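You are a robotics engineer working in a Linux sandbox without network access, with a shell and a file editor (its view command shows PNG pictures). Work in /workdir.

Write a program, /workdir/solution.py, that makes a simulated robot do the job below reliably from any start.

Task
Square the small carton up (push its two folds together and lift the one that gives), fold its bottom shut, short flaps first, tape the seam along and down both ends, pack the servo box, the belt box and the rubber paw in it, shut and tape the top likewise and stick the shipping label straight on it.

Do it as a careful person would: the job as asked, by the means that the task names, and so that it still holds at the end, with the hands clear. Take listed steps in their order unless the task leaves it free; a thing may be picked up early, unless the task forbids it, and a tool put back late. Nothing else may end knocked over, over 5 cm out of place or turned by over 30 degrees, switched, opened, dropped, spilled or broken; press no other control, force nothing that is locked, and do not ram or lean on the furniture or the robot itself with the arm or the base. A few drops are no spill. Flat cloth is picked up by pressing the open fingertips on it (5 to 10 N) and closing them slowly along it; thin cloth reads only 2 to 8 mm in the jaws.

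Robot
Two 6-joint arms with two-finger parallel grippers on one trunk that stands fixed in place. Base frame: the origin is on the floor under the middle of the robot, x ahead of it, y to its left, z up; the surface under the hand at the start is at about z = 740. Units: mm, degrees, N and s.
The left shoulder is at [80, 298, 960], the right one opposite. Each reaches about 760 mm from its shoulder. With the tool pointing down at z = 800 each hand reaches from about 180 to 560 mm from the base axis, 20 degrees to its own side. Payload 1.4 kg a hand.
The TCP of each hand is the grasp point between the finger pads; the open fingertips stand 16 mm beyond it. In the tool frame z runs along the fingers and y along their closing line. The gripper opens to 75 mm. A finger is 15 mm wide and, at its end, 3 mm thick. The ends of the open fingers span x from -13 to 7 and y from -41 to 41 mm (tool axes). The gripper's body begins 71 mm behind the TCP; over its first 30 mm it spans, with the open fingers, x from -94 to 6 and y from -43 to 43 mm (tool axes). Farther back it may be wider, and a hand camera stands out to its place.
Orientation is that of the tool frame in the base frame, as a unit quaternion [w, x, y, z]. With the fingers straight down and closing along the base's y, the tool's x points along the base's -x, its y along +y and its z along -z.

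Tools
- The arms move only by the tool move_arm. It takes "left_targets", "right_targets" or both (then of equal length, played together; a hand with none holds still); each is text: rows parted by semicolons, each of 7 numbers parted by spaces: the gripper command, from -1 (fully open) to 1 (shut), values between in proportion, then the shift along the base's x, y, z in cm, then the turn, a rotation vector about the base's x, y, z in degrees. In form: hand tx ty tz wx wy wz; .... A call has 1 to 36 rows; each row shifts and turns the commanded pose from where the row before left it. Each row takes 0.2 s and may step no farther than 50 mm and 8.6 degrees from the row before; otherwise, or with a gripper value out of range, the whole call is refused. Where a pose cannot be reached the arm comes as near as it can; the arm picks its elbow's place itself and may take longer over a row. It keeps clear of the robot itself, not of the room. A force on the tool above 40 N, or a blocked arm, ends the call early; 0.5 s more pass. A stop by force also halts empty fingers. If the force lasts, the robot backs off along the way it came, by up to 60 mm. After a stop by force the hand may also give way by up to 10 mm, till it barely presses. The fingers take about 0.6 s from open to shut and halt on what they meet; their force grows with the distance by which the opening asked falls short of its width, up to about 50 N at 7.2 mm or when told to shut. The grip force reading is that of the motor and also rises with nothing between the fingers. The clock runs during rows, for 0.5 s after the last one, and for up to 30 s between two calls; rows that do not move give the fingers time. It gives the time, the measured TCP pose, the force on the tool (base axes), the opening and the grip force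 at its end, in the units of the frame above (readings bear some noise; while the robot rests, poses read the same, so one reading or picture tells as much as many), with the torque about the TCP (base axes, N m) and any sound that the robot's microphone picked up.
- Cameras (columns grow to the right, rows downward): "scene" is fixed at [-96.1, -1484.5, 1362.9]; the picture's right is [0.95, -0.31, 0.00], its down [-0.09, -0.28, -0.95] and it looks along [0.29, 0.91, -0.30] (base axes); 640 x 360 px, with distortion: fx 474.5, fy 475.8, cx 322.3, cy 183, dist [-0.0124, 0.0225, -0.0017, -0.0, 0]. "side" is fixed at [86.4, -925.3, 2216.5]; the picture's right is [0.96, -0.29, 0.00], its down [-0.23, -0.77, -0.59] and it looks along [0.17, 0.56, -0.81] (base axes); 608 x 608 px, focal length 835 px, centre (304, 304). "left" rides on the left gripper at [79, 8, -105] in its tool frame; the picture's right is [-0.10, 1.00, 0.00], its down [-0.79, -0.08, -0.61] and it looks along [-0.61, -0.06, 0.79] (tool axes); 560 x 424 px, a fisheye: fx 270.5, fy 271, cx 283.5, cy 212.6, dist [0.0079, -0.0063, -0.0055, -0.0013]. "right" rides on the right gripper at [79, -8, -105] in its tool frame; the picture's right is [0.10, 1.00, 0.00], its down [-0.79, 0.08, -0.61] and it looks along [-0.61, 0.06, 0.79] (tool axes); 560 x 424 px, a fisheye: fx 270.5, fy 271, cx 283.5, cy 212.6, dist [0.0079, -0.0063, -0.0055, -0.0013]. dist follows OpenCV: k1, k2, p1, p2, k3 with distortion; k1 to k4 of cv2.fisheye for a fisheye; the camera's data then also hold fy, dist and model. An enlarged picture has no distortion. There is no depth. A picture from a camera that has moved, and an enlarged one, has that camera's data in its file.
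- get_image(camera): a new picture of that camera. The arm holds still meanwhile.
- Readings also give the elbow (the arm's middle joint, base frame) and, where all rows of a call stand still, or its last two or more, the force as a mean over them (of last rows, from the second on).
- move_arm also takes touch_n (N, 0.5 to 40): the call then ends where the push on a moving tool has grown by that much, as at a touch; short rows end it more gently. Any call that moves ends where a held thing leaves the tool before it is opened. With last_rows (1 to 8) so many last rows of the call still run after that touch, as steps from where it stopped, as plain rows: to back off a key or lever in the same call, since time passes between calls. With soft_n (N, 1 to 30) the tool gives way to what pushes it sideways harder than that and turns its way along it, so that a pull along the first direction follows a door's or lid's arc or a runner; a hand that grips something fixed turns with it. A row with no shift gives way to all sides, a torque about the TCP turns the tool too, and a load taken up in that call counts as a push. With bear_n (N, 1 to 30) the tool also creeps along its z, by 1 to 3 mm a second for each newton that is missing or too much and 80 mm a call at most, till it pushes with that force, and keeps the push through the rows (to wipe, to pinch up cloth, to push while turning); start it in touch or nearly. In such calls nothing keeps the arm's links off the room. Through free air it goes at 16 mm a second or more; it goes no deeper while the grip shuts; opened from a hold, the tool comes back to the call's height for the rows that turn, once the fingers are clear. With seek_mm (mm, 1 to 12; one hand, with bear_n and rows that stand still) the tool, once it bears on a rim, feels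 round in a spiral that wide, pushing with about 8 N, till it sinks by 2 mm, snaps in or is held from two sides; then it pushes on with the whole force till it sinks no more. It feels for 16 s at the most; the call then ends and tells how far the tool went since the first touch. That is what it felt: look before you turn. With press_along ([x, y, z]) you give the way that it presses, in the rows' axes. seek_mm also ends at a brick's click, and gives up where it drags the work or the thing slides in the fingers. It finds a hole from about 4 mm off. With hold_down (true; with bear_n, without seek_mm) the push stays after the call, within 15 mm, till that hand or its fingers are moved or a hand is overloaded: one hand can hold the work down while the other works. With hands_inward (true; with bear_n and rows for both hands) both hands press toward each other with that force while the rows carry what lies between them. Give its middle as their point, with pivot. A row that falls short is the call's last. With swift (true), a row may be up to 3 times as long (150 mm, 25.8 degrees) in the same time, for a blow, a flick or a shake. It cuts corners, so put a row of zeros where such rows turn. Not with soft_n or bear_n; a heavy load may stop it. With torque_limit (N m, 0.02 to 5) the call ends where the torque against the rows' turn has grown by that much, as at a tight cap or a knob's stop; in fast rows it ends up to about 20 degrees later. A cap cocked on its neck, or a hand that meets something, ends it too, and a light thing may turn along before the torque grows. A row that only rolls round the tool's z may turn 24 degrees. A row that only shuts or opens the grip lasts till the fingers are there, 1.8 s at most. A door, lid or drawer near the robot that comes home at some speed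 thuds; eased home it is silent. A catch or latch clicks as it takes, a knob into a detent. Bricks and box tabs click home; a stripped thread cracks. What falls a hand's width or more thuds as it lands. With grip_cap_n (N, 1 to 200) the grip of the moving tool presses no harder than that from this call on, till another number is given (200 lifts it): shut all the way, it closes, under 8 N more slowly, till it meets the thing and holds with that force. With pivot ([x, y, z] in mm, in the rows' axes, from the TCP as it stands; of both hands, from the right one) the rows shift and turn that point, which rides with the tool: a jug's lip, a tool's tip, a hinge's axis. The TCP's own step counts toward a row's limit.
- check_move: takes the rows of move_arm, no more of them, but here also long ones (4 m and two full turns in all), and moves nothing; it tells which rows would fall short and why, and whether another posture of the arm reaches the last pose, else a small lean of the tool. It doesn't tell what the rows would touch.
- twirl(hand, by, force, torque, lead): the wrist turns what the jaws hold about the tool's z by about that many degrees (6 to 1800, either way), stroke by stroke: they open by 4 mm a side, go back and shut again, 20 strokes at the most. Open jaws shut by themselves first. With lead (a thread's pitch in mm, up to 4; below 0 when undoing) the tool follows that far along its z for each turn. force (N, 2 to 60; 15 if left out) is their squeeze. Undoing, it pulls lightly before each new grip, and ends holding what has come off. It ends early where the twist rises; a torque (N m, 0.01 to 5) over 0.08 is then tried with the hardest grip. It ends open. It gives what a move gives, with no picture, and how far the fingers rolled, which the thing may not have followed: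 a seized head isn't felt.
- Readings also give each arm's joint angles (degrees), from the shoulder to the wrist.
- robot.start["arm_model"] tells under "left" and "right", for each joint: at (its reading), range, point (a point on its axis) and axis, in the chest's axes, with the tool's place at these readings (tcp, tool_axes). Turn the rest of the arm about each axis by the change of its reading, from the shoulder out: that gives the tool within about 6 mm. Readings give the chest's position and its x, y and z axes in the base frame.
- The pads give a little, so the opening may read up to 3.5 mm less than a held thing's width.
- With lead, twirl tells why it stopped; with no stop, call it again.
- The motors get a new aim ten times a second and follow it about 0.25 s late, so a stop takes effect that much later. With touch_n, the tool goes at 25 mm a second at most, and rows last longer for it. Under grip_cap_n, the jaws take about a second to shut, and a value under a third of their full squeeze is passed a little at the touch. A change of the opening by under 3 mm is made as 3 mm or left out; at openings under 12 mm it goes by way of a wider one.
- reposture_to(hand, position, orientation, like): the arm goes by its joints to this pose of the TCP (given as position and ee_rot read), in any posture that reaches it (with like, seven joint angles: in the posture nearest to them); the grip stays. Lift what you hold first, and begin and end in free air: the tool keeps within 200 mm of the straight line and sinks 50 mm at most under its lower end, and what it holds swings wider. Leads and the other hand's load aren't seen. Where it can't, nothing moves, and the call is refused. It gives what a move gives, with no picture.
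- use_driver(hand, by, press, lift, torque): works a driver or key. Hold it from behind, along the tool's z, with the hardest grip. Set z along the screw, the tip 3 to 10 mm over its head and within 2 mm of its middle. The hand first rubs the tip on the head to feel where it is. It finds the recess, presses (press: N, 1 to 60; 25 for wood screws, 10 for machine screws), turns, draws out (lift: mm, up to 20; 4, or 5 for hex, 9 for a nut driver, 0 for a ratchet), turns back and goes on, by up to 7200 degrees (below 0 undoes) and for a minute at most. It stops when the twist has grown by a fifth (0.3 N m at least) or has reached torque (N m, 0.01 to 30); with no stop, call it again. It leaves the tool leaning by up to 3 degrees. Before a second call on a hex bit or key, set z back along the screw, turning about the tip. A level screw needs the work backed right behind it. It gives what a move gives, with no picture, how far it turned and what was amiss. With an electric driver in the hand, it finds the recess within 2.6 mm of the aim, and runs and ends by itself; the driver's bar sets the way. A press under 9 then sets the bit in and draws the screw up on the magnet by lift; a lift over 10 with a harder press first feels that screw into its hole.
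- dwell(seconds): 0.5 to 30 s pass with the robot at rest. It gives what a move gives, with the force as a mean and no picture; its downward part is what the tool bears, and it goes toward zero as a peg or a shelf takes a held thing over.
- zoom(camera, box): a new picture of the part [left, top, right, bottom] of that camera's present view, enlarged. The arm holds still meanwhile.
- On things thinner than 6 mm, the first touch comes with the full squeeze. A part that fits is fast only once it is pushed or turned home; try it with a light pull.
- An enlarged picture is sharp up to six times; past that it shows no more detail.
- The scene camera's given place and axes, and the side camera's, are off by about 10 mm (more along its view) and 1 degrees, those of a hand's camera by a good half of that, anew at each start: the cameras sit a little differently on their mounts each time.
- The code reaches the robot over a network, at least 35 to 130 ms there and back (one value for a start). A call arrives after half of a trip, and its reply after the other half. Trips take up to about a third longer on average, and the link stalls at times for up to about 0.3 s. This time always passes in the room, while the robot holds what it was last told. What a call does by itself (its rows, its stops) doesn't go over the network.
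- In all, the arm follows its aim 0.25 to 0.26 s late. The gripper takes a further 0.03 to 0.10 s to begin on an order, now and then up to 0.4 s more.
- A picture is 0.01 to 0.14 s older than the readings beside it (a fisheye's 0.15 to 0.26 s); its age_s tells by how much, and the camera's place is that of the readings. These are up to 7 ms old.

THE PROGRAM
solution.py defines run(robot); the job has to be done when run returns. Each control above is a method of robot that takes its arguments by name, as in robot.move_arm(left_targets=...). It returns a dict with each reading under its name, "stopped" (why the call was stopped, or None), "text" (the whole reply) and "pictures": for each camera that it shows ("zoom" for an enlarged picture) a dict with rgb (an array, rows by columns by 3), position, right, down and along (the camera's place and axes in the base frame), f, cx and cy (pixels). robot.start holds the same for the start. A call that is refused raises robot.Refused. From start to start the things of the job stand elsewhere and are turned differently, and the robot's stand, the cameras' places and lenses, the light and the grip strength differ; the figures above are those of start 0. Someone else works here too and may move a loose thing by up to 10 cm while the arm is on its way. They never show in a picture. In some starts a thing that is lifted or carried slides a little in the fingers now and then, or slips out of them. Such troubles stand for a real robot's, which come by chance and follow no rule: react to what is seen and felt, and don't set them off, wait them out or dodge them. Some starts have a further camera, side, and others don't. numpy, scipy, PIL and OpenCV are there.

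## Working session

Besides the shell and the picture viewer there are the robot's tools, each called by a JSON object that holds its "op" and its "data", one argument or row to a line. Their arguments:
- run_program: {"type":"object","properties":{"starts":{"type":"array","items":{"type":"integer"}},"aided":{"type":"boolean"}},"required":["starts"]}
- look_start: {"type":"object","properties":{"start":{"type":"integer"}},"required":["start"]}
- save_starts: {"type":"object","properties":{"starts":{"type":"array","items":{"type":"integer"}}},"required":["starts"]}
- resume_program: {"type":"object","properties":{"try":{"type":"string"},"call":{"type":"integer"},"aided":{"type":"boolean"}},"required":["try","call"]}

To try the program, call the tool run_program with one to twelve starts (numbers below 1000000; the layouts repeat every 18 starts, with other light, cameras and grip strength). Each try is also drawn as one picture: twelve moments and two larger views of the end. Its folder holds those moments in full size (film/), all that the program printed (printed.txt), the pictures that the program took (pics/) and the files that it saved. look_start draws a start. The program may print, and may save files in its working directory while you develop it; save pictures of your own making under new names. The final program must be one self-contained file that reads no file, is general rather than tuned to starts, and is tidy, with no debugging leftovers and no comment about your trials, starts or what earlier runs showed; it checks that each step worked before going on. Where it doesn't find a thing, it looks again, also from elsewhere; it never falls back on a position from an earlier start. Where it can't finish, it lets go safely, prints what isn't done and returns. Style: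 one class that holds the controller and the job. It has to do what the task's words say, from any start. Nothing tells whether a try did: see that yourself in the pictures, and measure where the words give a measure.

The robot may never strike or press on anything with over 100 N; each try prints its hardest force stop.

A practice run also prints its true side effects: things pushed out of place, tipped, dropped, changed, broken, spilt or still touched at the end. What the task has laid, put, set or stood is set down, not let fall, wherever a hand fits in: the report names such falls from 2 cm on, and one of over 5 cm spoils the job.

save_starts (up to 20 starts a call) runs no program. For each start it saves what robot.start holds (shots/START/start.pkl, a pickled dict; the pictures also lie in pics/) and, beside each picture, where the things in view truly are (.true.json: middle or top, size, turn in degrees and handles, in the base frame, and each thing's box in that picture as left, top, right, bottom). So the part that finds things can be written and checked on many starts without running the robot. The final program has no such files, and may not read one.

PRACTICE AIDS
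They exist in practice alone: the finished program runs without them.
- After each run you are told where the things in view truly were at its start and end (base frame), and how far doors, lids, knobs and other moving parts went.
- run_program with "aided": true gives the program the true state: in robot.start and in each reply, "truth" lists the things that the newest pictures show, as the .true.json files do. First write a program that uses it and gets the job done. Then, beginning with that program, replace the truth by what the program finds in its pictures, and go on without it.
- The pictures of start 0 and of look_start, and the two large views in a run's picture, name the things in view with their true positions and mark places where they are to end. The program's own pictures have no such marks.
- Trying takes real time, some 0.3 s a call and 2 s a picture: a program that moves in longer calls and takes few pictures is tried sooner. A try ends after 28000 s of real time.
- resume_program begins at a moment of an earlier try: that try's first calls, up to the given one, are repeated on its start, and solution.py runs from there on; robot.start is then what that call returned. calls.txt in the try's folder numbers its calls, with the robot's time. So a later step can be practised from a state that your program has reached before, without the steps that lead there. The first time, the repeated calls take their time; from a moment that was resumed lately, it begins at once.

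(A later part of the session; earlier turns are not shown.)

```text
truly, at the start (base frame, mm): small carton middle [496.0, -90.0, 742.0], turned -97.0 degrees; servo box middle [398.0, 124.0, 764.0], turned 80.0 degrees; small carton inside top [454.0, -85.0, 818.0], turned -97.0 degrees; belt box middle [330.0, 193.0, 761.0], turned 75.0 degrees; rubber paw middle [419.0, 226.0, 764.0], turned -103.0 degrees; shipping label middle [556.0, 227.0, 815.0], turned -91.0 degrees; order board middle [373.0, 183.0, 744.0], turned 77.0 degrees; small carton left bottom flap middle [418.0, -45.0, 748.0], turned to 0.0 degrees (shut 90.0, open 0.0); small carton front bottom flap middle [410.0, -80.0, 742.0], turned to 0.0 degrees (shut 90.0, open 0.0); small carton back bottom flap middle [391.0, -228.0, 751.0], turned to 0.0 degrees (shut 90.0, open 0.0); small carton left wall middle [500.0, -56.0, 748.0], turned to 2.0 degrees (shut 90.0, open 0.0); small carton right bottom flap middle [391.0, -264.0, 744.0], turned to -0.0 degrees (shut 90.0, open 0.0); small carton back wall middle [477.0, -239.0, 751.0], turned to 178.0 degrees (shut 90.0, open 0.0); label feeder middle [582.0, 227.0, 777.0], turned -91.0 degrees; small carton right wall middle [472.0, -274.0, 744.0], turned to 2.0 degrees (shut 90.0, open 0.0); small carton left top flap middle [582.0, -66.0, 748.0], turned to 0.0 degrees (shut 90.0, open 0.0)
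truly, at the end (base frame, mm): small carton middle [496.0, -90.0, 742.0], turned -97.0 degrees; servo box middle [398.0, 124.0, 764.0], turned 80.0 degrees; small carton inside top [454.0, -85.0, 818.0], turned -97.0 degrees; belt box middle [330.0, 193.0, 761.0], turned 75.0 degrees; rubber paw middle [419.0, 226.0, 764.0], turned -103.0 degrees; shipping label middle [556.0, 227.0, 815.0], turned -91.0 degrees; order board middle [373.0, 183.0, 744.0], turned 77.0 degrees; small carton left bottom flap middle [418.0, -45.0, 748.0], turned to 0.0 degrees (shut 90.0, open 0.0); small carton front bottom flap middle [410.0, -80.0, 742.0], turned to 0.0 degrees (shut 90.0, open 0.0); small carton back bottom flap middle [391.0, -228.0, 751.0], turned to 0.0 degrees (shut 90.0, open 0.0); small carton left wall middle [500.0, -56.0, 748.0], turned to 2.0 degrees (shut 90.0, open 0.0); small carton right bottom flap middle [391.0, -264.0, 744.0], turned to -0.0 degrees (shut 90.0, open 0.0); small carton back wall middle [477.0, -239.0, 751.0], turned to 178.0 degrees (shut 90.0, open 0.0); label feeder middle [582.0, 227.0, 777.0], turned -91.0 degrees; small carton right wall middle [472.0, -274.0, 744.0], turned to 2.0 degrees (shut 90.0, open 0.0); small carton left top flap middle [582.0, -66.0, 748.0], turned to 0.0 degrees (shut 90.0, open 0.0)
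truly, parts that move: small carton left bottom flap turns from 90 (shut) to 0 (open) degrees: 0 at the start, 0 to 0 on the way, 0 at the end; small carton front bottom flap turns from 90 (shut) to 0 (open) degrees: 0 at the start, 0 to 0 on the way, 0 at the end; small carton back bottom flap turns from 90 (shut) to 0 (open) degrees: 0 at the start, 0 to 0 on the way, 0 at the end; small carton left wall turns from 90 (shut) to 0 (open) degrees: 2 at the start, 2 to 2 on the way, 2 at the end; small carton right bottom flap turns from 90 (shut) to 0 (open) degrees: -0 at the start, -0 to -0 on the way, -0 at the end; small carton back wall turns from 90 (shut) to 0 (open) degrees: 178 at the start, 178 to 178 on the way, 178 at the end; small carton right wall turns from 90 (shut) to 0 (open) degrees: 2 at the start, 2 to 2 on the way, 2 at the end; small carton left top flap turns from 90 (shut) to 0 (open) degrees: 0 at the start, 0 to 0 on the way, 0 at the end
Traceback (most recent call last):
  File "solution.py", line 2168, in run
    try: d.work()
         ~~~~~~^^
  File "solution.py", line 2034, in work
    if not self.attempt(step) and (self.held or not self.attempt(again)):
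           ~~~~~~~~~~~~^^^^^^
  File "solution.py", line 1370, in attempt
    action()
    ~~~~~~^^
  File "solution.py", line 2150, in go
    try: step()
         ~~~~^^
  File "solution.py", line 2109, in go
    s.robot.tag = name; s.index = i; s.save(str(i)); note(f'== {i} {name} call {s.robot.n} t {s.reading["time"]} cpu {time.process_time():.0f}')
                                     ~~~~~~^^^^^^^^
  File "solution.py", line 2089, in save
    st['_n'] = s.robot.n; st['_truth'] = s.robot.truth; dump(f'state_{name}.pk', st)
                                                        ~~~~^^^^^^^^^^^^^^^^^^^^^^^^
  File "solution.py", line 2064, in dump
    with open(name, 'ab') as f: pickle.dump(enc(o), f)
                                ~~~~~~~~~~~^^^^^^^^^^^
_pickle.PicklingError: Can't pickle <function rosiness at 0x7fc44279d580>: import of module '<run_path>' failed

During handling of the above exception, another exception occurred:

Traceback (most recent call last):
  File "solution.py", line 2169, in run
    finally: d.index = getattr(d, 'end', 0); d.save('end'); note('end call', d.robot.n, 't', d.reading['time'], 'cpu', round(time.process_time()))
                                             ~~~~~~^^^^^^^
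  File "solution.py", line 2089, in save
    st['_n'] = s.robot.n; st['_truth'] = s.robot.truth; dump(f'state_{name}.pk', st)
                                                        ~~~~^^^^^^^^^^^^^^^^^^^^^^^^
  File "solution.py", line 2064, in dump
    with open(name, 'ab') as f: pickle.dump(enc(o), f)
                                ~~~~~~~~~~~^^^^^^^^^^^
_pickle.PicklingError: Can't pickle <function rosiness at 0x7fc44279d580>: import of module '<run_path>' failed

start 64: the program crashed; ended at 0 s after 0 calls; force stops 0; side effects: none; picture: runs/081_start64/film.png
truly, at the start (base frame, mm): small carton middle [418.0, -88.0, 742.0], turned -108.0 degrees; servo box middle [379.0, 203.0, 764.0], turned -173.0 degrees; small carton inside top [378.0, -74.0, 818.0], turned -108.0 degrees; belt box middle [332.0, 118.0, 761.0], turned -178.0 degrees; rubber paw middle [275.0, 194.0, 764.0], turned 4.0 degrees; shipping label middle [532.0, 200.0, 815.0], turned -113.0 degrees; small carton left bottom flap middle [351.0, -28.0, 748.0], turned to 0.0 degrees (shut 90.0, open 0.0); small carton front bottom flap middle [337.0, -60.0, 742.0], turned to 0.0 degrees (shut 90.0, open 0.0); order board middle [329.0, 162.0, 744.0], turned -176.0 degrees; small carton back bottom flap middle [289.0, -203.0, 751.0], turned to 0.0 degrees (shut 90.0, open 0.0); small carton left wall middle [430.0, -55.0, 748.0], turned to 2.0 degrees (shut 90.0, open 0.0); small carton right bottom flap middle [282.0, -237.0, 744.0], turned to -0.0 degrees (shut 90.0, open 0.0); small carton back wall middle [371.0, -230.0, 751.0], turned to 178.0 degrees (shut 90.0, open 0.0); label feeder middle [556.0, 189.0, 777.0], turned -113.0 degrees; small carton right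 wall middle [360.0, -263.0, 744.0], turned to 2.0 degrees (shut 90.0, open 0.0); small carton left top flap middle [508.0, -81.0, 748.0], turned to 0.0 degrees (shut 90.0, open 0.0)
truly, at the end (base frame, mm): small carton middle [418.0, -88.0, 742.0], turned -108.0 degrees; servo box middle [379.0, 203.0, 764.0], turned -173.0 degrees; small carton inside top [378.0, -74.0, 818.0], turned -108.0 degrees; belt box middle [332.0, 118.0, 761.0], turned -178.0 degrees; rubber paw middle [275.0, 194.0, 764.0], turned 4.0 degrees; shipping label middle [532.0, 200.0, 815.0], turned -113.0 degrees; small carton left bottom flap middle [351.0, -28.0, 748.0], turned to 0.0 degrees (shut 90.0, open 0.0); small carton front bottom flap middle [337.0, -60.0, 742.0], turned to 0.0 degrees (shut 90.0, open 0.0); order board middle [329.0, 162.0, 744.0], turned -176.0 degrees; small carton back bottom flap middle [289.0, -203.0, 751.0], turned to 0.0 degrees (shut 90.0, open 0.0); small carton left wall middle [430.0, -55.0, 748.0], turned to 2.0 degrees (shut 90.0, open 0.0); small carton right bottom flap middle [282.0, -237.0, 744.0], turned to -0.0 degrees (shut 90.0, open 0.0); small carton back wall middle [371.0, -230.0, 751.0], turned to 178.0 degrees (shut 90.0, open 0.0); label feeder middle [556.0, 189.0, 777.0], turned -113.0 degrees; small carton right wall middle [360.0, -263.0, 744.0], turned to 2.0 degrees (shut 90.0, open 0.0); small carton left top flap middle [508.0, -81.0, 748.0], turned to 0.0 degrees (shut 90.0, open 0.0)
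truly, parts that move: small carton left bottom flap turns from 90 (shut) to 0 (open) degrees: 0 at the start, 0 to 0 on the way, 0 at the end; small carton front bottom flap turns from 90 (shut) to 0 (open) degrees: 0 at the start, 0 to 0 on the way, 0 at the end; small carton back bottom flap turns from 90 (shut) to 0 (open) degrees: 0 at the start, 0 to 0 on the way, 0 at the end; small carton left wall turns from 90 (shut) to 0 (open) degrees: 2 at the start, 2 to 2 on the way, 2 at the end; small carton right bottom flap turns from 90 (shut) to 0 (open) degrees: -0 at the start, -0 to -0 on the way, -0 at the end; small carton back wall turns from 90 (shut) to 0 (open) degrees: 178 at the start, 178 to 178 on the way, 178 at the end; small carton right wall turns from 90 (shut) to 0 (open) degrees: 2 at the start, 2 to 2 on the way, 2 at the end; small carton left top flap turns from 90 (shut) to 0 (open) degrees: 0 at the start, 0 to 0 on the way, 0 at the end
Traceback (most recent call last):
  File "solution.py", line 2168, in run
    try: d.work()
         ~~~~~~^^
  File "solution.py", line 2034, in work
    if not self.attempt(step) and (self.held or not self.attempt(again)):
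           ~~~~~~~~~~~~^^^^^^
  File "solution.py", line 1370, in attempt
    action()
    ~~~~~~^^
  File "solution.py", line 2150, in go
    try: step()
         ~~~~^^
  File "solution.py", line 2109, in go
    s.robot.tag = name; s.index = i; s.save(str(i)); note(f'== {i} {name} call {s.robot.n} t {s.reading["time"]} cpu {time.process_time():.0f}')
                                     ~~~~~~^^^^^^^^
  File "solution.py", line 2089, in save
    st['_n'] = s.robot.n; st['_truth'] = s.robot.truth; dump(f'state_{name}.pk', st)
                                                        ~~~~^^^^^^^^^^^^^^^^^^^^^^^^
  File "solution.py", line 2064, in dump
    with open(name, 'ab') as f: pickle.dump(enc(o), f)
                                ~~~~~~~~~~~^^^^^^^^^^^
_pickle.PicklingError: Can't pickle <function rosiness at 0x7f1734b15580>: import of module '<run_path>' failed

During handling of the above exception, another exception occurred:

Traceback (most recent call last):
  File "solution.py", line 2169, in run
    finally: d.index = getattr(d, 'end', 0); d.save('end'); note('end call', d.robot.n, 't', d.reading['time'], 'cpu', round(time.process_time()))
                                             ~~~~~~^^^^^^^
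  File "solution.py", line 2089, in save
    st['_n'] = s.robot.n; st['_truth'] = s.robot.truth; dump(f'state_{name}.pk', st)
                                                        ~~~~^^^^^^^^^^^^^^^^^^^^^^^^
  File "solution.py", line 2064, in dump
    with open(name, 'ab') as f: pickle.dump(enc(o), f)
                                ~~~~~~~~~~~^^^^^^^^^^^
_pickle.PicklingError: Can't pickle <function rosiness at 0x7f1734b15580>: import of module '<run_path>' failed

start 61: the program crashed; ended at 0 s after 0 calls; force stops 0; side effects: none; picture: runs/081_start61/film.png
truly, at the start (base frame, mm): small carton middle [489.0, -31.0, 742.0], turned -83.0 degrees; servo box middle [396.0, 315.0, 764.0], turned -91.0 degrees; small carton inside top [447.0, -37.0, 818.0], turned -83.0 degrees; belt box middle [475.0, 258.0, 761.0], turned -96.0 degrees; rubber paw middle [391.0, 211.0, 764.0], turned 86.0 degrees; shipping label middle [657.0, 262.0, 815.0], turned -120.0 degrees; small carton front bottom flap middle [404.0, -42.0, 742.0], turned to 0.0 degrees (shut 90.0, open 0.0); small carton left bottom flap middle [403.0, -7.0, 748.0], turned to 0.0 degrees (shut 90.0, open 0.0); order board middle [431.0, 261.0, 744.0], turned -94.0 degrees; small carton back bottom flap middle [423.0, -191.0, 751.0], turned to 0.0 degrees (shut 90.0, open 0.0); small carton right bottom flap middle [431.0, -225.0, 744.0], turned to -0.0 degrees (shut 90.0, open 0.0); small carton left wall middle [485.0, 4.0, 748.0], turned to 2.0 degrees (shut 90.0, open 0.0); small carton back wall middle [508.0, -180.0, 751.0], turned to 178.0 degrees (shut 90.0, open 0.0); small carton right wall middle [513.0, -215.0, 744.0], turned to 2.0 degrees (shut 90.0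, open 0.0); small carton left top flap middle [566.0, 14.0, 748.0], turned to 0.0 degrees (shut 90.0, open 0.0); small carton front top flap middle [575.0, -20.0, 742.0], turned to 0.0 degrees (shut 90.0, open 0.0)
truly, at the end (base frame, mm): small carton middle [489.0, -31.0, 742.0], turned -83.0 degrees; servo box middle [396.0, 315.0, 764.0], turned -91.0 degrees; small carton inside top [447.0, -37.0, 818.0], turned -83.0 degrees; belt box middle [475.0, 258.0, 761.0], turned -96.0 degrees; rubber paw middle [391.0, 211.0, 764.0], turned 86.0 degrees; shipping label middle [657.0, 262.0, 815.0], turned -120.0 degrees; small carton front bottom flap middle [404.0, -42.0, 742.0], turned to 0.0 degrees (shut 90.0, open 0.0); small carton left bottom flap middle [403.0, -7.0, 748.0], turned to 0.0 degrees (shut 90.0, open 0.0); order board middle [431.0, 261.0, 744.0], turned -94.0 degrees; small carton back bottom flap middle [423.0, -191.0, 751.0], turned to 0.0 degrees (shut 90.0, open 0.0); small carton right bottom flap middle [431.0, -225.0, 744.0], turned to -0.0 degrees (shut 90.0, open 0.0); small carton left wall middle [485.0, 4.0, 748.0], turned to 2.0 degrees (shut 90.0, open 0.0); small carton back wall middle [508.0, -180.0, 751.0], turned to 178.0 degrees (shut 90.0, open 0.0); small carton right wall middle [513.0, -215.0, 744.0], turned to 2.0 degrees (shut 90.0, open 0.0); small carton left top flap middle [566.0, 14.0, 748.0], turned to 0.0 degrees (shut 90.0, open 0.0); small carton front top flap middle [575.0, -20.0, 742.0], turned to 0.0 degrees (shut 90.0, open 0.0)
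truly, parts that move: small carton front bottom flap turns from 90 (shut) to 0 (open) degrees: 0 at the start, 0 to 0 on the way, 0 at the end; small carton left bottom flap turns from 90 (shut) to 0 (open) degrees: 0 at the start, 0 to 0 on the way, 0 at the end; small carton back bottom flap turns from 90 (shut) to 0 (open) degrees: 0 at the start, 0 to 0 on the way, 0 at the end; small carton right bottom flap turns from 90 (shut) to 0 (open) degrees: -0 at the start, -0 to -0 on the way, -0 at the end; small carton left wall turns from 90 (shut) to 0 (open) degrees: 2 at the start, 2 to 2 on the way, 2 at the end; small carton back wall turns from 90 (shut) to 0 (open) degrees: 178 at the start, 178 to 178 on the way, 178 at the end; small carton right wall turns from 90 (shut) to 0 (open) degrees: 2 at the start, 2 to 2 on the way, 2 at the end; small carton left top flap turns from 90 (shut) to 0 (open) degrees: 0 at the start, 0 to 0 on the way, 0 at the end
Traceback (most recent call last):
  File "solution.py", line 2168, in run
    try: d.work()
         ~~~~~~^^
  File "solution.py", line 2034, in work
    if not self.attempt(step) and (self.held or not self.attempt(again)):
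           ~~~~~~~~~~~~^^^^^^
  File "solution.py", line 1370, in attempt
    action()
    ~~~~~~^^
  File "solution.py", line 2150, in go
    try: step()
         ~~~~^^
  File "solution.py", line 2109, in go
    s.robot.tag = name; s.index = i; s.save(str(i)); note(f'== {i} {name} call {s.robot.n} t {s.reading["time"]} cpu {time.process_time():.0f}')
                                     ~~~~~~^^^^^^^^
  File "solution.py", line 2089, in save
    st['_n'] = s.robot.n; st['_truth'] = s.robot.truth; dump(f'state_{name}.pk', st)
                                                        ~~~~^^^^^^^^^^^^^^^^^^^^^^^^
  File "solution.py", line 2064, in dump
    with open(name, 'ab') as f: pickle.dump(enc(o), f)
                                ~~~~~~~~~~~^^^^^^^^^^^
_pickle.PicklingError: Can't pickle <function rosiness at 0x7f20c603d580>: import of module '<run_path>' failed

During handling of the above exception, another exception occurred:

Traceback (most recent call last):
  File "solution.py", line 2169, in run
    finally: d.index = getattr(d, 'end', 0); d.save('end'); note('end call', d.robot.n, 't', d.reading['time'], 'cpu', round(time.process_time()))
                                             ~~~~~~^^^^^^^
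  File "solution.py", line 2089, in save
    st['_n'] = s.robot.n; st['_truth'] = s.robot.truth; dump(f'state_{name}.pk', st)
                                                        ~~~~^^^^^^^^^^^^^^^^^^^^^^^^
  File "solution.py", line 2064, in dump
    with open(name, 'ab') as f: pickle.dump(enc(o), f)
                                ~~~~~~~~~~~^^^^^^^^^^^
_pickle.PicklingError: Can't pickle <function rosiness at 0x7f20c603d580>: import of module '<run_path>' failed

start 62: the program crashed; ended at 0 s after 0 calls; force stops 0; side effects: none; picture: runs/081_start62/film.png
truly, at the start (base frame, mm): servo box middle [461.0, 274.0, 764.0], turned 78.0 degrees; small carton inside top [472.0, 6.0, 818.0], turned -103.0 degrees; belt box middle [395.0, 345.0, 761.0], turned 73.0 degrees; rubber paw middle [486.0, 375.0, 764.0], turned -105.0 degrees; shipping label middle [642.0, 326.0, 815.0], turned -92.0 degrees; small carton back bottom flap middle [395.0, -130.0, 751.0], turned to 0.0 degrees (shut 90.0, open 0.0); small carton front bottom flap middle [429.0, 16.0, 742.0], turned to 0.0 degrees (shut 90.0, open 0.0); small carton left bottom flap middle [441.0, 50.0, 748.0], turned to 0.0 degrees (shut 90.0, open 0.0); order board middle [438.0, 334.0, 744.0], turned 75.0 degrees; small carton back wall middle [479.0, -149.0, 751.0], turned to 178.0 degrees (shut 90.0, open 0.0); small carton left wall middle [521.0, 31.0, 748.0], turned to 2.0 degrees (shut 90.0, open 0.0); small carton back top flap middle [563.0, -169.0, 751.0], turned to 0.0 degrees (shut 90.0, open 0.0); small carton front top flap middle [597.0, -23.0, 742.0], turned to 0.0 degrees (shut 90.0, open 0.0); small carton left top flap middle [601.0, 12.0, 748.0], turned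 to 0.0 degrees (shut 90.0, open 0.0); label feeder middle [668.0, 325.0, 777.0], turned -92.0 degrees
truly, at the end (base frame, mm): servo box middle [461.0, 274.0, 764.0], turned 78.0 degrees; small carton inside top [472.0, 6.0, 818.0], turned -103.0 degrees; belt box middle [395.0, 345.0, 761.0], turned 73.0 degrees; rubber paw middle [486.0, 375.0, 764.0], turned -105.0 degrees; shipping label middle [642.0, 326.0, 815.0], turned -92.0 degrees; small carton back bottom flap middle [395.0, -130.0, 751.0], turned to 0.0 degrees (shut 90.0, open 0.0); small carton front bottom flap middle [429.0, 16.0, 742.0], turned to 0.0 degrees (shut 90.0, open 0.0); small carton left bottom flap middle [441.0, 50.0, 748.0], turned to 0.0 degrees (shut 90.0, open 0.0); order board middle [438.0, 334.0, 744.0], turned 75.0 degrees; small carton back wall middle [479.0, -149.0, 751.0], turned to 178.0 degrees (shut 90.0, open 0.0); small carton left wall middle [521.0, 31.0, 748.0], turned to 2.0 degrees (shut 90.0, open 0.0); small carton back top flap middle [563.0, -169.0, 751.0], turned to 0.0 degrees (shut 90.0, open 0.0); small carton front top flap middle [597.0, -23.0, 742.0], turned to 0.0 degrees (shut 90.0, open 0.0); small carton left top flap middle [601.0, 12.0, 748.0], turned to 0.0 degrees (shut 90.0, open 0.0); label feeder middle [668.0, 325.0, 777.0], turned -92.0 degrees
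truly, parts that move: small carton back bottom flap turns from 90 (shut) to 0 (open) degrees: 0 at the start, 0 to 0 on the way, 0 at the end; small carton front bottom flap turns from 90 (shut) to 0 (open) degrees: 0 at the start, 0 to 0 on the way, 0 at the end; small carton left bottom flap turns from 90 (shut) to 0 (open) degrees: 0 at the start, 0 to 0 on the way, 0 at the end; small carton back wall turns from 90 (shut) to 0 (open) degrees: 178 at the start, 178 to 178 on the way, 178 at the end; small carton left wall turns from 90 (shut) to 0 (open) degrees: 2 at the start, 2 to 2 on the way, 2 at the end; small carton back top flap turns from 90 (shut) to 0 (open) degrees: 0 at the start, 0 to 0 on the way, 0 at the end; small carton front top flap turns from 90 (shut) to 0 (open) degrees: 0 at the start, 0 to 0 on the way, 0 at the end; small carton left top flap turns from 90 (shut) to 0 (open) degrees: 0 at the start, 0 to 0 on the way, 0 at the end
Traceback (most recent call last):
  File "solution.py", line 2168, in run
    try: d.work()
         ~~~~~~^^
  File "solution.py", line 2034, in work
    if not self.attempt(step) and (self.held or not self.attempt(again)):
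           ~~~~~~~~~~~~^^^^^^
  File "solution.py", line 1370, in attempt
    action()
    ~~~~~~^^
  File "solution.py", line 2150, in go
    try: step()
         ~~~~^^
  File "solution.py", line 2109, in go
    s.robot.tag = name; s.index = i; s.save(str(i)); note(f'== {i} {name} call {s.robot.n} t {s.reading["time"]} cpu {time.process_time():.0f}')
                                     ~~~~~~^^^^^^^^
  File "solution.py", line 2089, in save
    st['_n'] = s.robot.n; st['_truth'] = s.robot.truth; dump(f'state_{name}.pk', st)
                                                        ~~~~^^^^^^^^^^^^^^^^^^^^^^^^
  File "solution.py", line 2064, in dump
    with open(name, 'ab') as f: pickle.dump(enc(o), f)
                                ~~~~~~~~~~~^^^^^^^^^^^
_pickle.PicklingError: Can't pickle <function rosiness at 0x7f7a7c289580>: import of module '<run_path>' failed

During handling of the above exception, another exception occurred:

Traceback (most recent call last):
  File "solution.py", line 2169, in run
    finally: d.index = getattr(d, 'end', 0); d.save('end'); note('end call', d.robot.n, 't', d.reading['time'], 'cpu', round(time.process_time()))
                                             ~~~~~~^^^^^^^
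  File "solution.py", line 2089, in save
    st['_n'] = s.robot.n; st['_truth'] = s.robot.truth; dump(f'state_{name}.pk', st)
                                                        ~~~~^^^^^^^^^^^^^^^^^^^^^^^^
  File "solution.py", line 2064, in dump
    with open(name, 'ab') as f: pickle.dump(enc(o), f)
                                ~~~~~~~~~~~^^^^^^^^^^^
_pickle.PicklingError: Can't pickle <function rosiness at 0x7f7a7c289580>: import of module '<run_path>' failed

start 63: the program crashed; ended at 0 s after 0 calls; force stops 0; side effects: none; picture: runs/081_start63/film.png
truly, at the start (base frame, mm): small carton middle [492.0, 29.0, 742.0], turned -93.0 degrees; servo box middle [386.0, 305.0, 764.0], turned -6.0 degrees; small carton inside top [450.0, 31.0, 818.0], turned -93.0 degrees; belt box middle [450.0, 378.0, 761.0], turned -11.0 degrees; rubber paw middle [489.0, 290.0, 764.0], turned 171.0 degrees; shipping label middle [634.0, 329.0, 815.0], turned -93.0 degrees; small carton back bottom flap middle [399.0, -117.0, 751.0], turned to 0.0 degrees (shut 90.0, open 0.0); small carton front bottom flap middle [406.0, 33.0, 742.0], turned to 0.0 degrees (shut 90.0, open 0.0); small carton left bottom flap middle [411.0, 67.0, 748.0], turned to 0.0 degrees (shut 90.0, open 0.0); small carton back wall middle [485.0, -121.0, 751.0], turned to 178.0 degrees (shut 90.0, open 0.0); order board middle [443.0, 334.0, 744.0], turned -9.0 degrees; small carton left wall middle [493.0, 64.0, 748.0], turned to 2.0 degrees (shut 90.0, open 0.0); small carton back top flap middle [571.0, -125.0, 751.0], turned to 0.0 degrees (shut 90.0, open 0.0); small carton front top flap middle [578.0, 25.0, 742.0], turned to 0.0 degrees (shut 90.0, open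 0.0); small carton left top flap middle [576.0, 60.0, 748.0], turned to 0.0 degrees (shut 90.0, open 0.0); label feeder middle [660.0, 328.0, 777.0], turned -93.0 degrees
truly, at the end (base frame, mm): small carton middle [492.0, 29.0, 742.0], turned -93.0 degrees; servo box middle [386.0, 305.0, 764.0], turned -6.0 degrees; small carton inside top [450.0, 31.0, 818.0], turned -93.0 degrees; belt box middle [450.0, 378.0, 761.0], turned -11.0 degrees; rubber paw middle [489.0, 290.0, 764.0], turned 171.0 degrees; shipping label middle [634.0, 329.0, 815.0], turned -93.0 degrees; small carton back bottom flap middle [399.0, -117.0, 751.0], turned to 0.0 degrees (shut 90.0, open 0.0); small carton front bottom flap middle [406.0, 33.0, 742.0], turned to 0.0 degrees (shut 90.0, open 0.0); small carton left bottom flap middle [411.0, 67.0, 748.0], turned to 0.0 degrees (shut 90.0, open 0.0); small carton back wall middle [485.0, -121.0, 751.0], turned to 178.0 degrees (shut 90.0, open 0.0); order board middle [443.0, 334.0, 744.0], turned -9.0 degrees; small carton left wall middle [493.0, 64.0, 748.0], turned to 2.0 degrees (shut 90.0, open 0.0); small carton back top flap middle [571.0, -125.0, 751.0], turned to 0.0 degrees (shut 90.0, open 0.0); small carton front top flap middle [578.0, 25.0, 742.0], turned to 0.0 degrees (shut 90.0, open 0.0); small carton left top flap middle [576.0, 60.0, 748.0], turned to 0.0 degrees (shut 90.0, open 0.0); label feeder middle [660.0, 328.0, 777.0], turned -93.0 degrees
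truly, parts that move: small carton back bottom flap turns from 90 (shut) to 0 (open) degrees: 0 at the start, 0 to 0 on the way, 0 at the end; small carton front bottom flap turns from 90 (shut) to 0 (open) degrees: 0 at the start, 0 to 0 on the way, 0 at the end; small carton left bottom flap turns from 90 (shut) to 0 (open) degrees: 0 at the start, 0 to 0 on the way, 0 at the end; small carton back wall turns from 90 (shut) to 0 (open) degrees: 178 at the start, 178 to 178 on the way, 178 at the end; small carton left wall turns from 90 (shut) to 0 (open) degrees: 2 at the start, 2 to 2 on the way, 2 at the end; small carton back top flap turns from 90 (shut) to 0 (open) degrees: 0 at the start, 0 to 0 on the way, 0 at the end; small carton front top flap turns from 90 (shut) to 0 (open) degrees: 0 at the start, 0 to 0 on the way, 0 at the end; small carton left top flap turns from 90 (shut) to 0 (open) degrees: 0 at the start, 0 to 0 on the way, 0 at the end
Traceback (most recent call last):
  File "solution.py", line 2168, in run
    try: d.work()
         ~~~~~~^^
  File "solution.py", line 2034, in work
    if not self.attempt(step) and (self.held or not self.attempt(again)):
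           ~~~~~~~~~~~~^^^^^^
  File "solution.py", line 1370, in attempt
    action()
    ~~~~~~^^
  File "solution.py", line 2150, in go
    try: step()
         ~~~~^^
  File "solution.py", line 2109, in go
    s.robot.tag = name; s.index = i; s.save(str(i)); note(f'== {i} {name} call {s.robot.n} t {s.reading["time"]} cpu {time.process_time():.0f}')
                                     ~~~~~~^^^^^^^^
  File "solution.py", line 2089, in save
    st['_n'] = s.robot.n; st['_truth'] = s.robot.truth; dump(f'state_{name}.pk', st)
                                                        ~~~~^^^^^^^^^^^^^^^^^^^^^^^^
  File "solution.py", line 2064, in dump
    with open(name, 'ab') as f: pickle.dump(enc(o), f)
                                ~~~~~~~~~~~^^^^^^^^^^^
_pickle.PicklingError: Can't pickle <function rosiness at 0x7fd272335580>: import of module '<run_path>' failed

During handling of the above exception, another exception occurred:

Traceback (most recent call last):
  File "solution.py", line 2169, in run
    finally: d.index = getattr(d, 'end', 0); d.save('end'); note('end call', d.robot.n, 't', d.reading['time'], 'cpu', round(time.process_time()))
                                             ~~~~~~^^^^^^^
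  File "solution.py", line 2089, in save
    st['_n'] = s.robot.n; st['_truth'] = s.robot.truth; dump(f'state_{name}.pk', st)
                                                        ~~~~^^^^^^^^^^^^^^^^^^^^^^^^
  File "solution.py", line 2064, in dump
    with open(name, 'ab') as f: pickle.dump(enc(o), f)
                                ~~~~~~~~~~~^^^^^^^^^^^
_pickle.PicklingError: Can't pickle <function rosiness at 0x7fd272335580>: import of module '<run_path>' failed

start 66: the program crashed; ended at 0 s after 0 calls; force stops 0; side effects: none; picture: runs/081_start66/film.png
truly, at the start (base frame, mm): small carton middle [504.0, -74.0, 742.0], turned -90.0 degrees; servo box middle [426.0, 326.0, 764.0], turned -92.0 degrees; small carton inside top [462.0, -74.0, 818.0], turned -90.0 degrees; belt box middle [503.0, 267.0, 761.0], turned -97.0 degrees; rubber paw middle [419.0, 222.0, 764.0], turned 85.0 degrees; shipping label middle [645.0, 190.0, 815.0], turned -92.0 degrees; small carton left bottom flap middle [422.0, -39.0, 748.0], turned to 0.0 degrees (shut 90.0, open 0.0); small carton front bottom flap middle [418.0, -74.0, 742.0], turned to 0.0 degrees (shut 90.0, open 0.0); order board middle [459.0, 270.0, 744.0], turned -95.0 degrees; small carton back bottom flap middle [417.0, -224.0, 751.0], turned to 0.0 degrees (shut 90.0, open 0.0); small carton left wall middle [504.0, -39.0, 748.0], turned to 2.0 degrees (shut 90.0, open 0.0); small carton right bottom flap middle [421.0, -259.0, 744.0], turned to -0.0 degrees (shut 90.0, open 0.0); small carton back wall middle [504.0, -224.0, 751.0], turned to 178.0 degrees (shut 90.0, open 0.0); small carton right wall middle [504.0, -259.0, 744.0], turned to 2.0 degrees (shut 90.0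, open 0.0); small carton left top flap middle [587.0, -39.0, 748.0], turned to 0.0 degrees (shut 90.0, open 0.0); small carton front top flap middle [590.0, -74.0, 742.0], turned to 0.0 degrees (shut 90.0, open 0.0)
truly, at the end (base frame, mm): small carton middle [504.0, -74.0, 742.0], turned -90.0 degrees; servo box middle [426.0, 326.0, 764.0], turned -92.0 degrees; small carton inside top [462.0, -74.0, 818.0], turned -90.0 degrees; belt box middle [503.0, 267.0, 761.0], turned -97.0 degrees; rubber paw middle [419.0, 222.0, 764.0], turned 85.0 degrees; shipping label middle [645.0, 190.0, 815.0], turned -92.0 degrees; small carton left bottom flap middle [422.0, -39.0, 748.0], turned to 0.0 degrees (shut 90.0, open 0.0); small carton front bottom flap middle [418.0, -74.0, 742.0], turned to 0.0 degrees (shut 90.0, open 0.0); order board middle [459.0, 270.0, 744.0], turned -95.0 degrees; small carton back bottom flap middle [417.0, -224.0, 751.0], turned to 0.0 degrees (shut 90.0, open 0.0); small carton left wall middle [504.0, -39.0, 748.0], turned to 2.0 degrees (shut 90.0, open 0.0); small carton right bottom flap middle [421.0, -259.0, 744.0], turned to -0.0 degrees (shut 90.0, open 0.0); small carton back wall middle [504.0, -224.0, 751.0], turned to 178.0 degrees (shut 90.0, open 0.0); small carton right wall middle [504.0, -259.0, 744.0], turned to 2.0 degrees (shut 90.0, open 0.0); small carton left top flap middle [587.0, -39.0, 748.0], turned to 0.0 degrees (shut 90.0, open 0.0); small carton front top flap middle [590.0, -74.0, 742.0], turned to 0.0 degrees (shut 90.0, open 0.0)
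truly, parts that move: small carton left bottom flap turns from 90 (shut) to 0 (open) degrees: 0 at the start, 0 to 0 on the way, 0 at the end; small carton front bottom flap turns from 90 (shut) to 0 (open) degrees: 0 at the start, 0 to 0 on the way, 0 at the end; small carton back bottom flap turns from 90 (shut) to 0 (open) degrees: 0 at the start, 0 to 0 on the way, 0 at the end; small carton left wall turns from 90 (shut) to 0 (open) degrees: 2 at the start, 2 to 2 on the way, 2 at the end; small carton right bottom flap turns from 90 (shut) to 0 (open) degrees: -0 at the start, -0 to -0 on the way, -0 at the end; small carton back wall turns from 90 (shut) to 0 (open) degrees: 178 at the start, 178 to 178 on the way, 178 at the end; small carton right wall turns from 90 (shut) to 0 (open) degrees: 2 at the start, 2 to 2 on the way, 2 at the end; small carton left top flap turns from 90 (shut) to 0 (open) degrees: 0 at the start, 0 to 0 on the way, 0 at the end
Traceback (most recent call last):
  File "solution.py", line 2168, in run
    try: d.work()
         ~~~~~~^^
  File "solution.py", line 2034, in work
    if not self.attempt(step) and (self.held or not self.attempt(again)):
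           ~~~~~~~~~~~~^^^^^^
  File "solution.py", line 1370, in attempt
    action()
    ~~~~~~^^
  File "solution.py", line 2150, in go
    try: step()
         ~~~~^^
  File "solution.py", line 2109, in go
    s.robot.tag = name; s.index = i; s.save(str(i)); note(f'== {i} {name} call {s.robot.n} t {s.reading["time"]} cpu {time.process_time():.0f}')
                                     ~~~~~~^^^^^^^^
  File "solution.py", line 2089, in save
    st['_n'] = s.robot.n; st['_truth'] = s.robot.truth; dump(f'state_{name}.pk', st)
                                                        ~~~~^^^^^^^^^^^^^^^^^^^^^^^^
  File "solution.py", line 2064, in dump
    with open(name, 'ab') as f: pickle.dump(enc(o), f)
                                ~~~~~~~~~~~^^^^^^^^^^^
_pickle.PicklingError: Can't pickle <function rosiness at 0x7f7d12a8d580>: import of module '<run_path>' failed

During handling of the above exception, another exception occurred:

Traceback (most recent call last):
  File "solution.py", line 2169, in run
    finally: d.index = getattr(d, 'end', 0); d.save('end'); note('end call', d.robot.n, 't', d.reading['time'], 'cpu', round(time.process_time()))
                                             ~~~~~~^^^^^^^
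  File "solution.py", line 2089, in save
    st['_n'] = s.robot.n; st['_truth'] = s.robot.truth; dump(f'state_{name}.pk', st)
                                                        ~~~~^^^^^^^^^^^^^^^^^^^^^^^^
  File "solution.py", line 2064, in dump
    with open(name, 'ab') as f: pickle.dump(enc(o), f)
                                ~~~~~~~~~~~^^^^^^^^^^^
_pickle.PicklingError: Can't pickle <function rosiness at 0x7f7d12a8d580>: import of module '<run_path>' failed

start 69: the program crashed; ended at 0 s after 0 calls; force stops 0; side effects: none; picture: runs/081_start69/film.png
truly, at the start (base frame, mm): small carton middle [447.0, -85.0, 742.0], turned -97.0 degrees; servo box middle [377.0, 294.0, 764.0], turned -86.0 degrees; small carton inside top [406.0, -80.0, 818.0], turned -97.0 degrees; belt box middle [460.0, 244.0, 761.0], turned -91.0 degrees; rubber paw middle [381.0, 190.0, 764.0], turned 91.0 degrees; shipping label middle [586.0, 211.0, 815.0], turned -72.0 degrees; order board middle [416.0, 243.0, 744.0], turned -89.0 degrees; small carton left bottom flap middle [370.0, -40.0, 748.0], turned to 0.0 degrees (shut 90.0, open 0.0); small carton front bottom flap middle [362.0, -75.0, 742.0], turned to 0.0 degrees (shut 90.0, open 0.0); small carton back bottom flap middle [343.0, -223.0, 751.0], turned to 0.0 degrees (shut 90.0, open 0.0); label feeder middle [610.0, 219.0, 777.0], turned -72.0 degrees; small carton left wall middle [452.0, -51.0, 748.0], turned to 2.0 degrees (shut 90.0, open 0.0); small carton right bottom flap middle [342.0, -259.0, 744.0], turned to -0.0 degrees (shut 90.0, open 0.0); small carton back wall middle [429.0, -234.0, 751.0], turned to 178.0 degrees (shut 90.0, open 0.0); small carton left top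 flap middle [534.0, -61.0, 748.0], turned to 0.0 degrees (shut 90.0, open 0.0); small carton right wall middle [424.0, -269.0, 744.0], turned to 2.0 degrees (shut 90.0, open 0.0)
truly, at the end (base frame, mm): small carton middle [447.0, -85.0, 742.0], turned -97.0 degrees; servo box middle [377.0, 294.0, 764.0], turned -86.0 degrees; small carton inside top [406.0, -80.0, 818.0], turned -97.0 degrees; belt box middle [460.0, 244.0, 761.0], turned -91.0 degrees; rubber paw middle [381.0, 190.0, 764.0], turned 91.0 degrees; shipping label middle [586.0, 211.0, 815.0], turned -72.0 degrees; order board middle [416.0, 243.0, 744.0], turned -89.0 degrees; small carton left bottom flap middle [370.0, -40.0, 748.0], turned to 0.0 degrees (shut 90.0, open 0.0); small carton front bottom flap middle [362.0, -75.0, 742.0], turned to 0.0 degrees (shut 90.0, open 0.0); small carton back bottom flap middle [343.0, -223.0, 751.0], turned to 0.0 degrees (shut 90.0, open 0.0); label feeder middle [610.0, 219.0, 777.0], turned -72.0 degrees; small carton left wall middle [452.0, -51.0, 748.0], turned to 2.0 degrees (shut 90.0, open 0.0); small carton right bottom flap middle [342.0, -259.0, 744.0], turned to -0.0 degrees (shut 90.0, open 0.0); small carton back wall middle [429.0, -234.0, 751.0], turned to 178.0 degrees (shut 90.0, open 0.0); small carton left top flap middle [534.0, -61.0, 748.0], turned to 0.0 degrees (shut 90.0, open 0.0); small carton right wall middle [424.0, -269.0, 744.0], turned to 2.0 degrees (shut 90.0, open 0.0)
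truly, parts that move: small carton left bottom flap turns from 90 (shut) to 0 (open) degrees: 0 at the start, 0 to 0 on the way, 0 at the end; small carton front bottom flap turns from 90 (shut) to 0 (open) degrees: 0 at the start, 0 to 0 on the way, 0 at the end; small carton back bottom flap turns from 90 (shut) to 0 (open) degrees: 0 at the start, 0 to 0 on the way, 0 at the end; small carton left wall turns from 90 (shut) to 0 (open) degrees: 2 at the start, 2 to 2 on the way, 2 at the end; small carton right bottom flap turns from 90 (shut) to 0 (open) degrees: -0 at the start, -0 to -0 on the way, -0 at the end; small carton back wall turns from 90 (shut) to 0 (open) degrees: 178 at the start, 178 to 178 on the way, 178 at the end; small carton left top flap turns from 90 (shut) to 0 (open) degrees: 0 at the start, 0 to 0 on the way, 0 at the end; small carton right wall turns from 90 (shut) to 0 (open) degrees: 2 at the start, 2 to 2 on the way, 2 at the end
Traceback (most recent call last):
  File "solution.py", line 2168, in run
    try: d.work()
         ~~~~~~^^
  File "solution.py", line 2034, in work
    if not self.attempt(step) and (self.held or not self.attempt(again)):
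           ~~~~~~~~~~~~^^^^^^
  File "solution.py", line 1370, in attempt
    action()
    ~~~~~~^^
  File "solution.py", line 2150, in go
    try: step()
         ~~~~^^
  File "solution.py", line 2109, in go
    s.robot.tag = name; s.index = i; s.save(str(i)); note(f'== {i} {name} call {s.robot.n} t {s.reading["time"]} cpu {time.process_time():.0f}')
                                     ~~~~~~^^^^^^^^
  File "solution.py", line 2089, in save
    st['_n'] = s.robot.n; st['_truth'] = s.robot.truth; dump(f'state_{name}.pk', st)
                                                        ~~~~^^^^^^^^^^^^^^^^^^^^^^^^
  File "solution.py", line 2064, in dump
    with open(name, 'ab') as f: pickle.dump(enc(o), f)
                                ~~~~~~~~~~~^^^^^^^^^^^
_pickle.PicklingError: Can't pickle <function rosiness at 0x7f1a1fd2d580>: import of module '<run_path>' failed

During handling of the above exception, another exception occurred:

Traceback (most recent call last):
  File "solution.py", line 2169, in run
    finally: d.index = getattr(d, 'end', 0); d.save('end'); note('end call', d.robot.n, 't', d.reading['time'], 'cpu', round(time.process_time()))
                                             ~~~~~~^^^^^^^
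  File "solution.py", line 2089, in save
    st['_n'] = s.robot.n; st['_truth'] = s.robot.truth; dump(f'state_{name}.pk', st)
                                                        ~~~~^^^^^^^^^^^^^^^^^^^^^^^^
  File "solution.py", line 2064, in dump
    with open(name, 'ab') as f: pickle.dump(enc(o), f)
                                ~~~~~~~~~~~^^^^^^^^^^^
_pickle.PicklingError: Can't pickle <function rosiness at 0x7f1a1fd2d580>: import of module '<run_path>' failed

start 71: the program crashed; ended at 0 s after 0 calls; force stops 0; side effects: none; picture: runs/081_start71/film.png
truly, at the start (base frame, mm): servo box middle [446.0, 312.0, 764.0], turned 87.0 degrees; small carton inside top [456.0, 43.0, 818.0], turned -106.0 degrees; belt box middle [369.0, 371.0, 761.0], turned 82.0 degrees; rubber paw middle [454.0, 415.0, 764.0], turned -96.0 degrees; shipping label middle [601.0, 333.0, 815.0], turned -114.0 degrees; small carton back bottom flap middle [372.0, -88.0, 751.0], turned to 0.0 degrees (shut 90.0, open 0.0); small carton front bottom flap middle [413.0, 56.0, 742.0], turned to 0.0 degrees (shut 90.0, open 0.0); small carton right bottom flap middle [366.0, -123.0, 744.0], turned to -0.0 degrees (shut 90.0, open 0.0); small carton left bottom flap middle [427.0, 88.0, 748.0], turned to 0.0 degrees (shut 90.0, open 0.0); small carton back wall middle [455.0, -112.0, 751.0], turned to 178.0 degrees (shut 90.0, open 0.0); small carton right wall middle [445.0, -146.0, 744.0], turned to 2.0 degrees (shut 90.0, open 0.0); small carton left wall middle [506.0, 65.0, 748.0], turned to 2.0 degrees (shut 90.0, open 0.0); order board middle [413.0, 367.0, 744.0], turned 84.0 degrees; small carton back top flap middle [538.0, -136.0, 751.0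], turned to 0.0 degrees (shut 90.0, open 0.0); small carton right top flap middle [524.0, -169.0, 744.0], turned to -0.0 degrees (shut 90.0, open 0.0); small carton front top flap middle [579.0, 8.0, 742.0], turned to 0.0 degrees (shut 90.0, open 0.0)
truly, at the end (base frame, mm): servo box middle [446.0, 312.0, 764.0], turned 87.0 degrees; small carton inside top [456.0, 43.0, 818.0], turned -106.0 degrees; belt box middle [369.0, 371.0, 761.0], turned 82.0 degrees; rubber paw middle [454.0, 415.0, 764.0], turned -96.0 degrees; shipping label middle [601.0, 333.0, 815.0], turned -114.0 degrees; small carton back bottom flap middle [372.0, -88.0, 751.0], turned to 0.0 degrees (shut 90.0, open 0.0); small carton front bottom flap middle [413.0, 56.0, 742.0], turned to 0.0 degrees (shut 90.0, open 0.0); small carton right bottom flap middle [366.0, -123.0, 744.0], turned to -0.0 degrees (shut 90.0, open 0.0); small carton left bottom flap middle [427.0, 88.0, 748.0], turned to 0.0 degrees (shut 90.0, open 0.0); small carton back wall middle [455.0, -112.0, 751.0], turned to 178.0 degrees (shut 90.0, open 0.0); small carton right wall middle [445.0, -146.0, 744.0], turned to 2.0 degrees (shut 90.0, open 0.0); small carton left wall middle [506.0, 65.0, 748.0], turned to 2.0 degrees (shut 90.0, open 0.0); order board middle [413.0, 367.0, 744.0], turned 84.0 degrees; small carton back top flap middle [538.0, -136.0, 751.0], turned to 0.0 degrees (shut 90.0, open 0.0); small carton right top flap middle [524.0, -169.0, 744.0], turned to -0.0 degrees (shut 90.0, open 0.0); small carton front top flap middle [579.0, 8.0, 742.0], turned to 0.0 degrees (shut 90.0, open 0.0)
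truly, parts that move: small carton back bottom flap turns from 90 (shut) to 0 (open) degrees: 0 at the start, 0 to 0 on the way, 0 at the end; small carton front bottom flap turns from 90 (shut) to 0 (open) degrees: 0 at the start, 0 to 0 on the way, 0 at the end; small carton right bottom flap turns from 90 (shut) to 0 (open) degrees: -0 at the start, -0 to -0 on the way, -0 at the end; small carton left bottom flap turns from 90 (shut) to 0 (open) degrees: 0 at the start, 0 to 0 on the way, 0 at the end; small carton back wall turns from 90 (shut) to 0 (open) degrees: 178 at the start, 178 to 178 on the way, 178 at the end; small carton right wall turns from 90 (shut) to 0 (open) degrees: 2 at the start, 2 to 2 on the way, 2 at the end; small carton left wall turns from 90 (shut) to 0 (open) degrees: 2 at the start, 2 to 2 on the way, 2 at the end; small carton back top flap turns from 90 (shut) to 0 (open) degrees: 0 at the start, 0 to 0 on the way, 0 at the end
Traceback (most recent call last):
  File "solution.py", line 2168, in run
    try: d.work()
         ~~~~~~^^
  File "solution.py", line 2034, in work
    if not self.attempt(step) and (self.held or not self.attempt(again)):
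           ~~~~~~~~~~~~^^^^^^
  File "solution.py", line 1370, in attempt
    action()
    ~~~~~~^^
  File "solution.py", line 2150, in go
    try: step()
         ~~~~^^
  File "solution.py", line 2109, in go
    s.robot.tag = name; s.index = i; s.save(str(i)); note(f'== {i} {name} call {s.robot.n} t {s.reading["time"]} cpu {time.process_time():.0f}')
                                     ~~~~~~^^^^^^^^
  File "solution.py", line 2089, in save
    st['_n'] = s.robot.n; st['_truth'] = s.robot.truth; dump(f'state_{name}.pk', st)
                                                        ~~~~^^^^^^^^^^^^^^^^^^^^^^^^
  File "solution.py", line 2064, in dump
    with open(name, 'ab') as f: pickle.dump(enc(o), f)
                                ~~~~~~~~~~~^^^^^^^^^^^
_pickle.PicklingError: Can't pickle <function rosiness at 0x7f98c303d580>: import of module '<run_path>' failed

During handling of the above exception, another exception occurred:

Traceback (most recent call last):
  File "solution.py", line 2169, in run
    finally: d.index = getattr(d, 'end', 0); d.save('end'); note('end call', d.robot.n, 't', d.reading['time'], 'cpu', round(time.process_time()))
                                             ~~~~~~^^^^^^^
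  File "solution.py", line 2089, in save
    st['_n'] = s.robot.n; st['_truth'] = s.robot.truth; dump(f'state_{name}.pk', st)
                                                        ~~~~^^^^^^^^^^^^^^^^^^^^^^^^
  File "solution.py", line 2064, in dump
    with open(name, 'ab') as f: pickle.dump(enc(o), f)
                                ~~~~~~~~~~~^^^^^^^^^^^
_pickle.PicklingError: Can't pickle <function rosiness at 0x7f98c303d580>: import of module '<run_path>' failed
```

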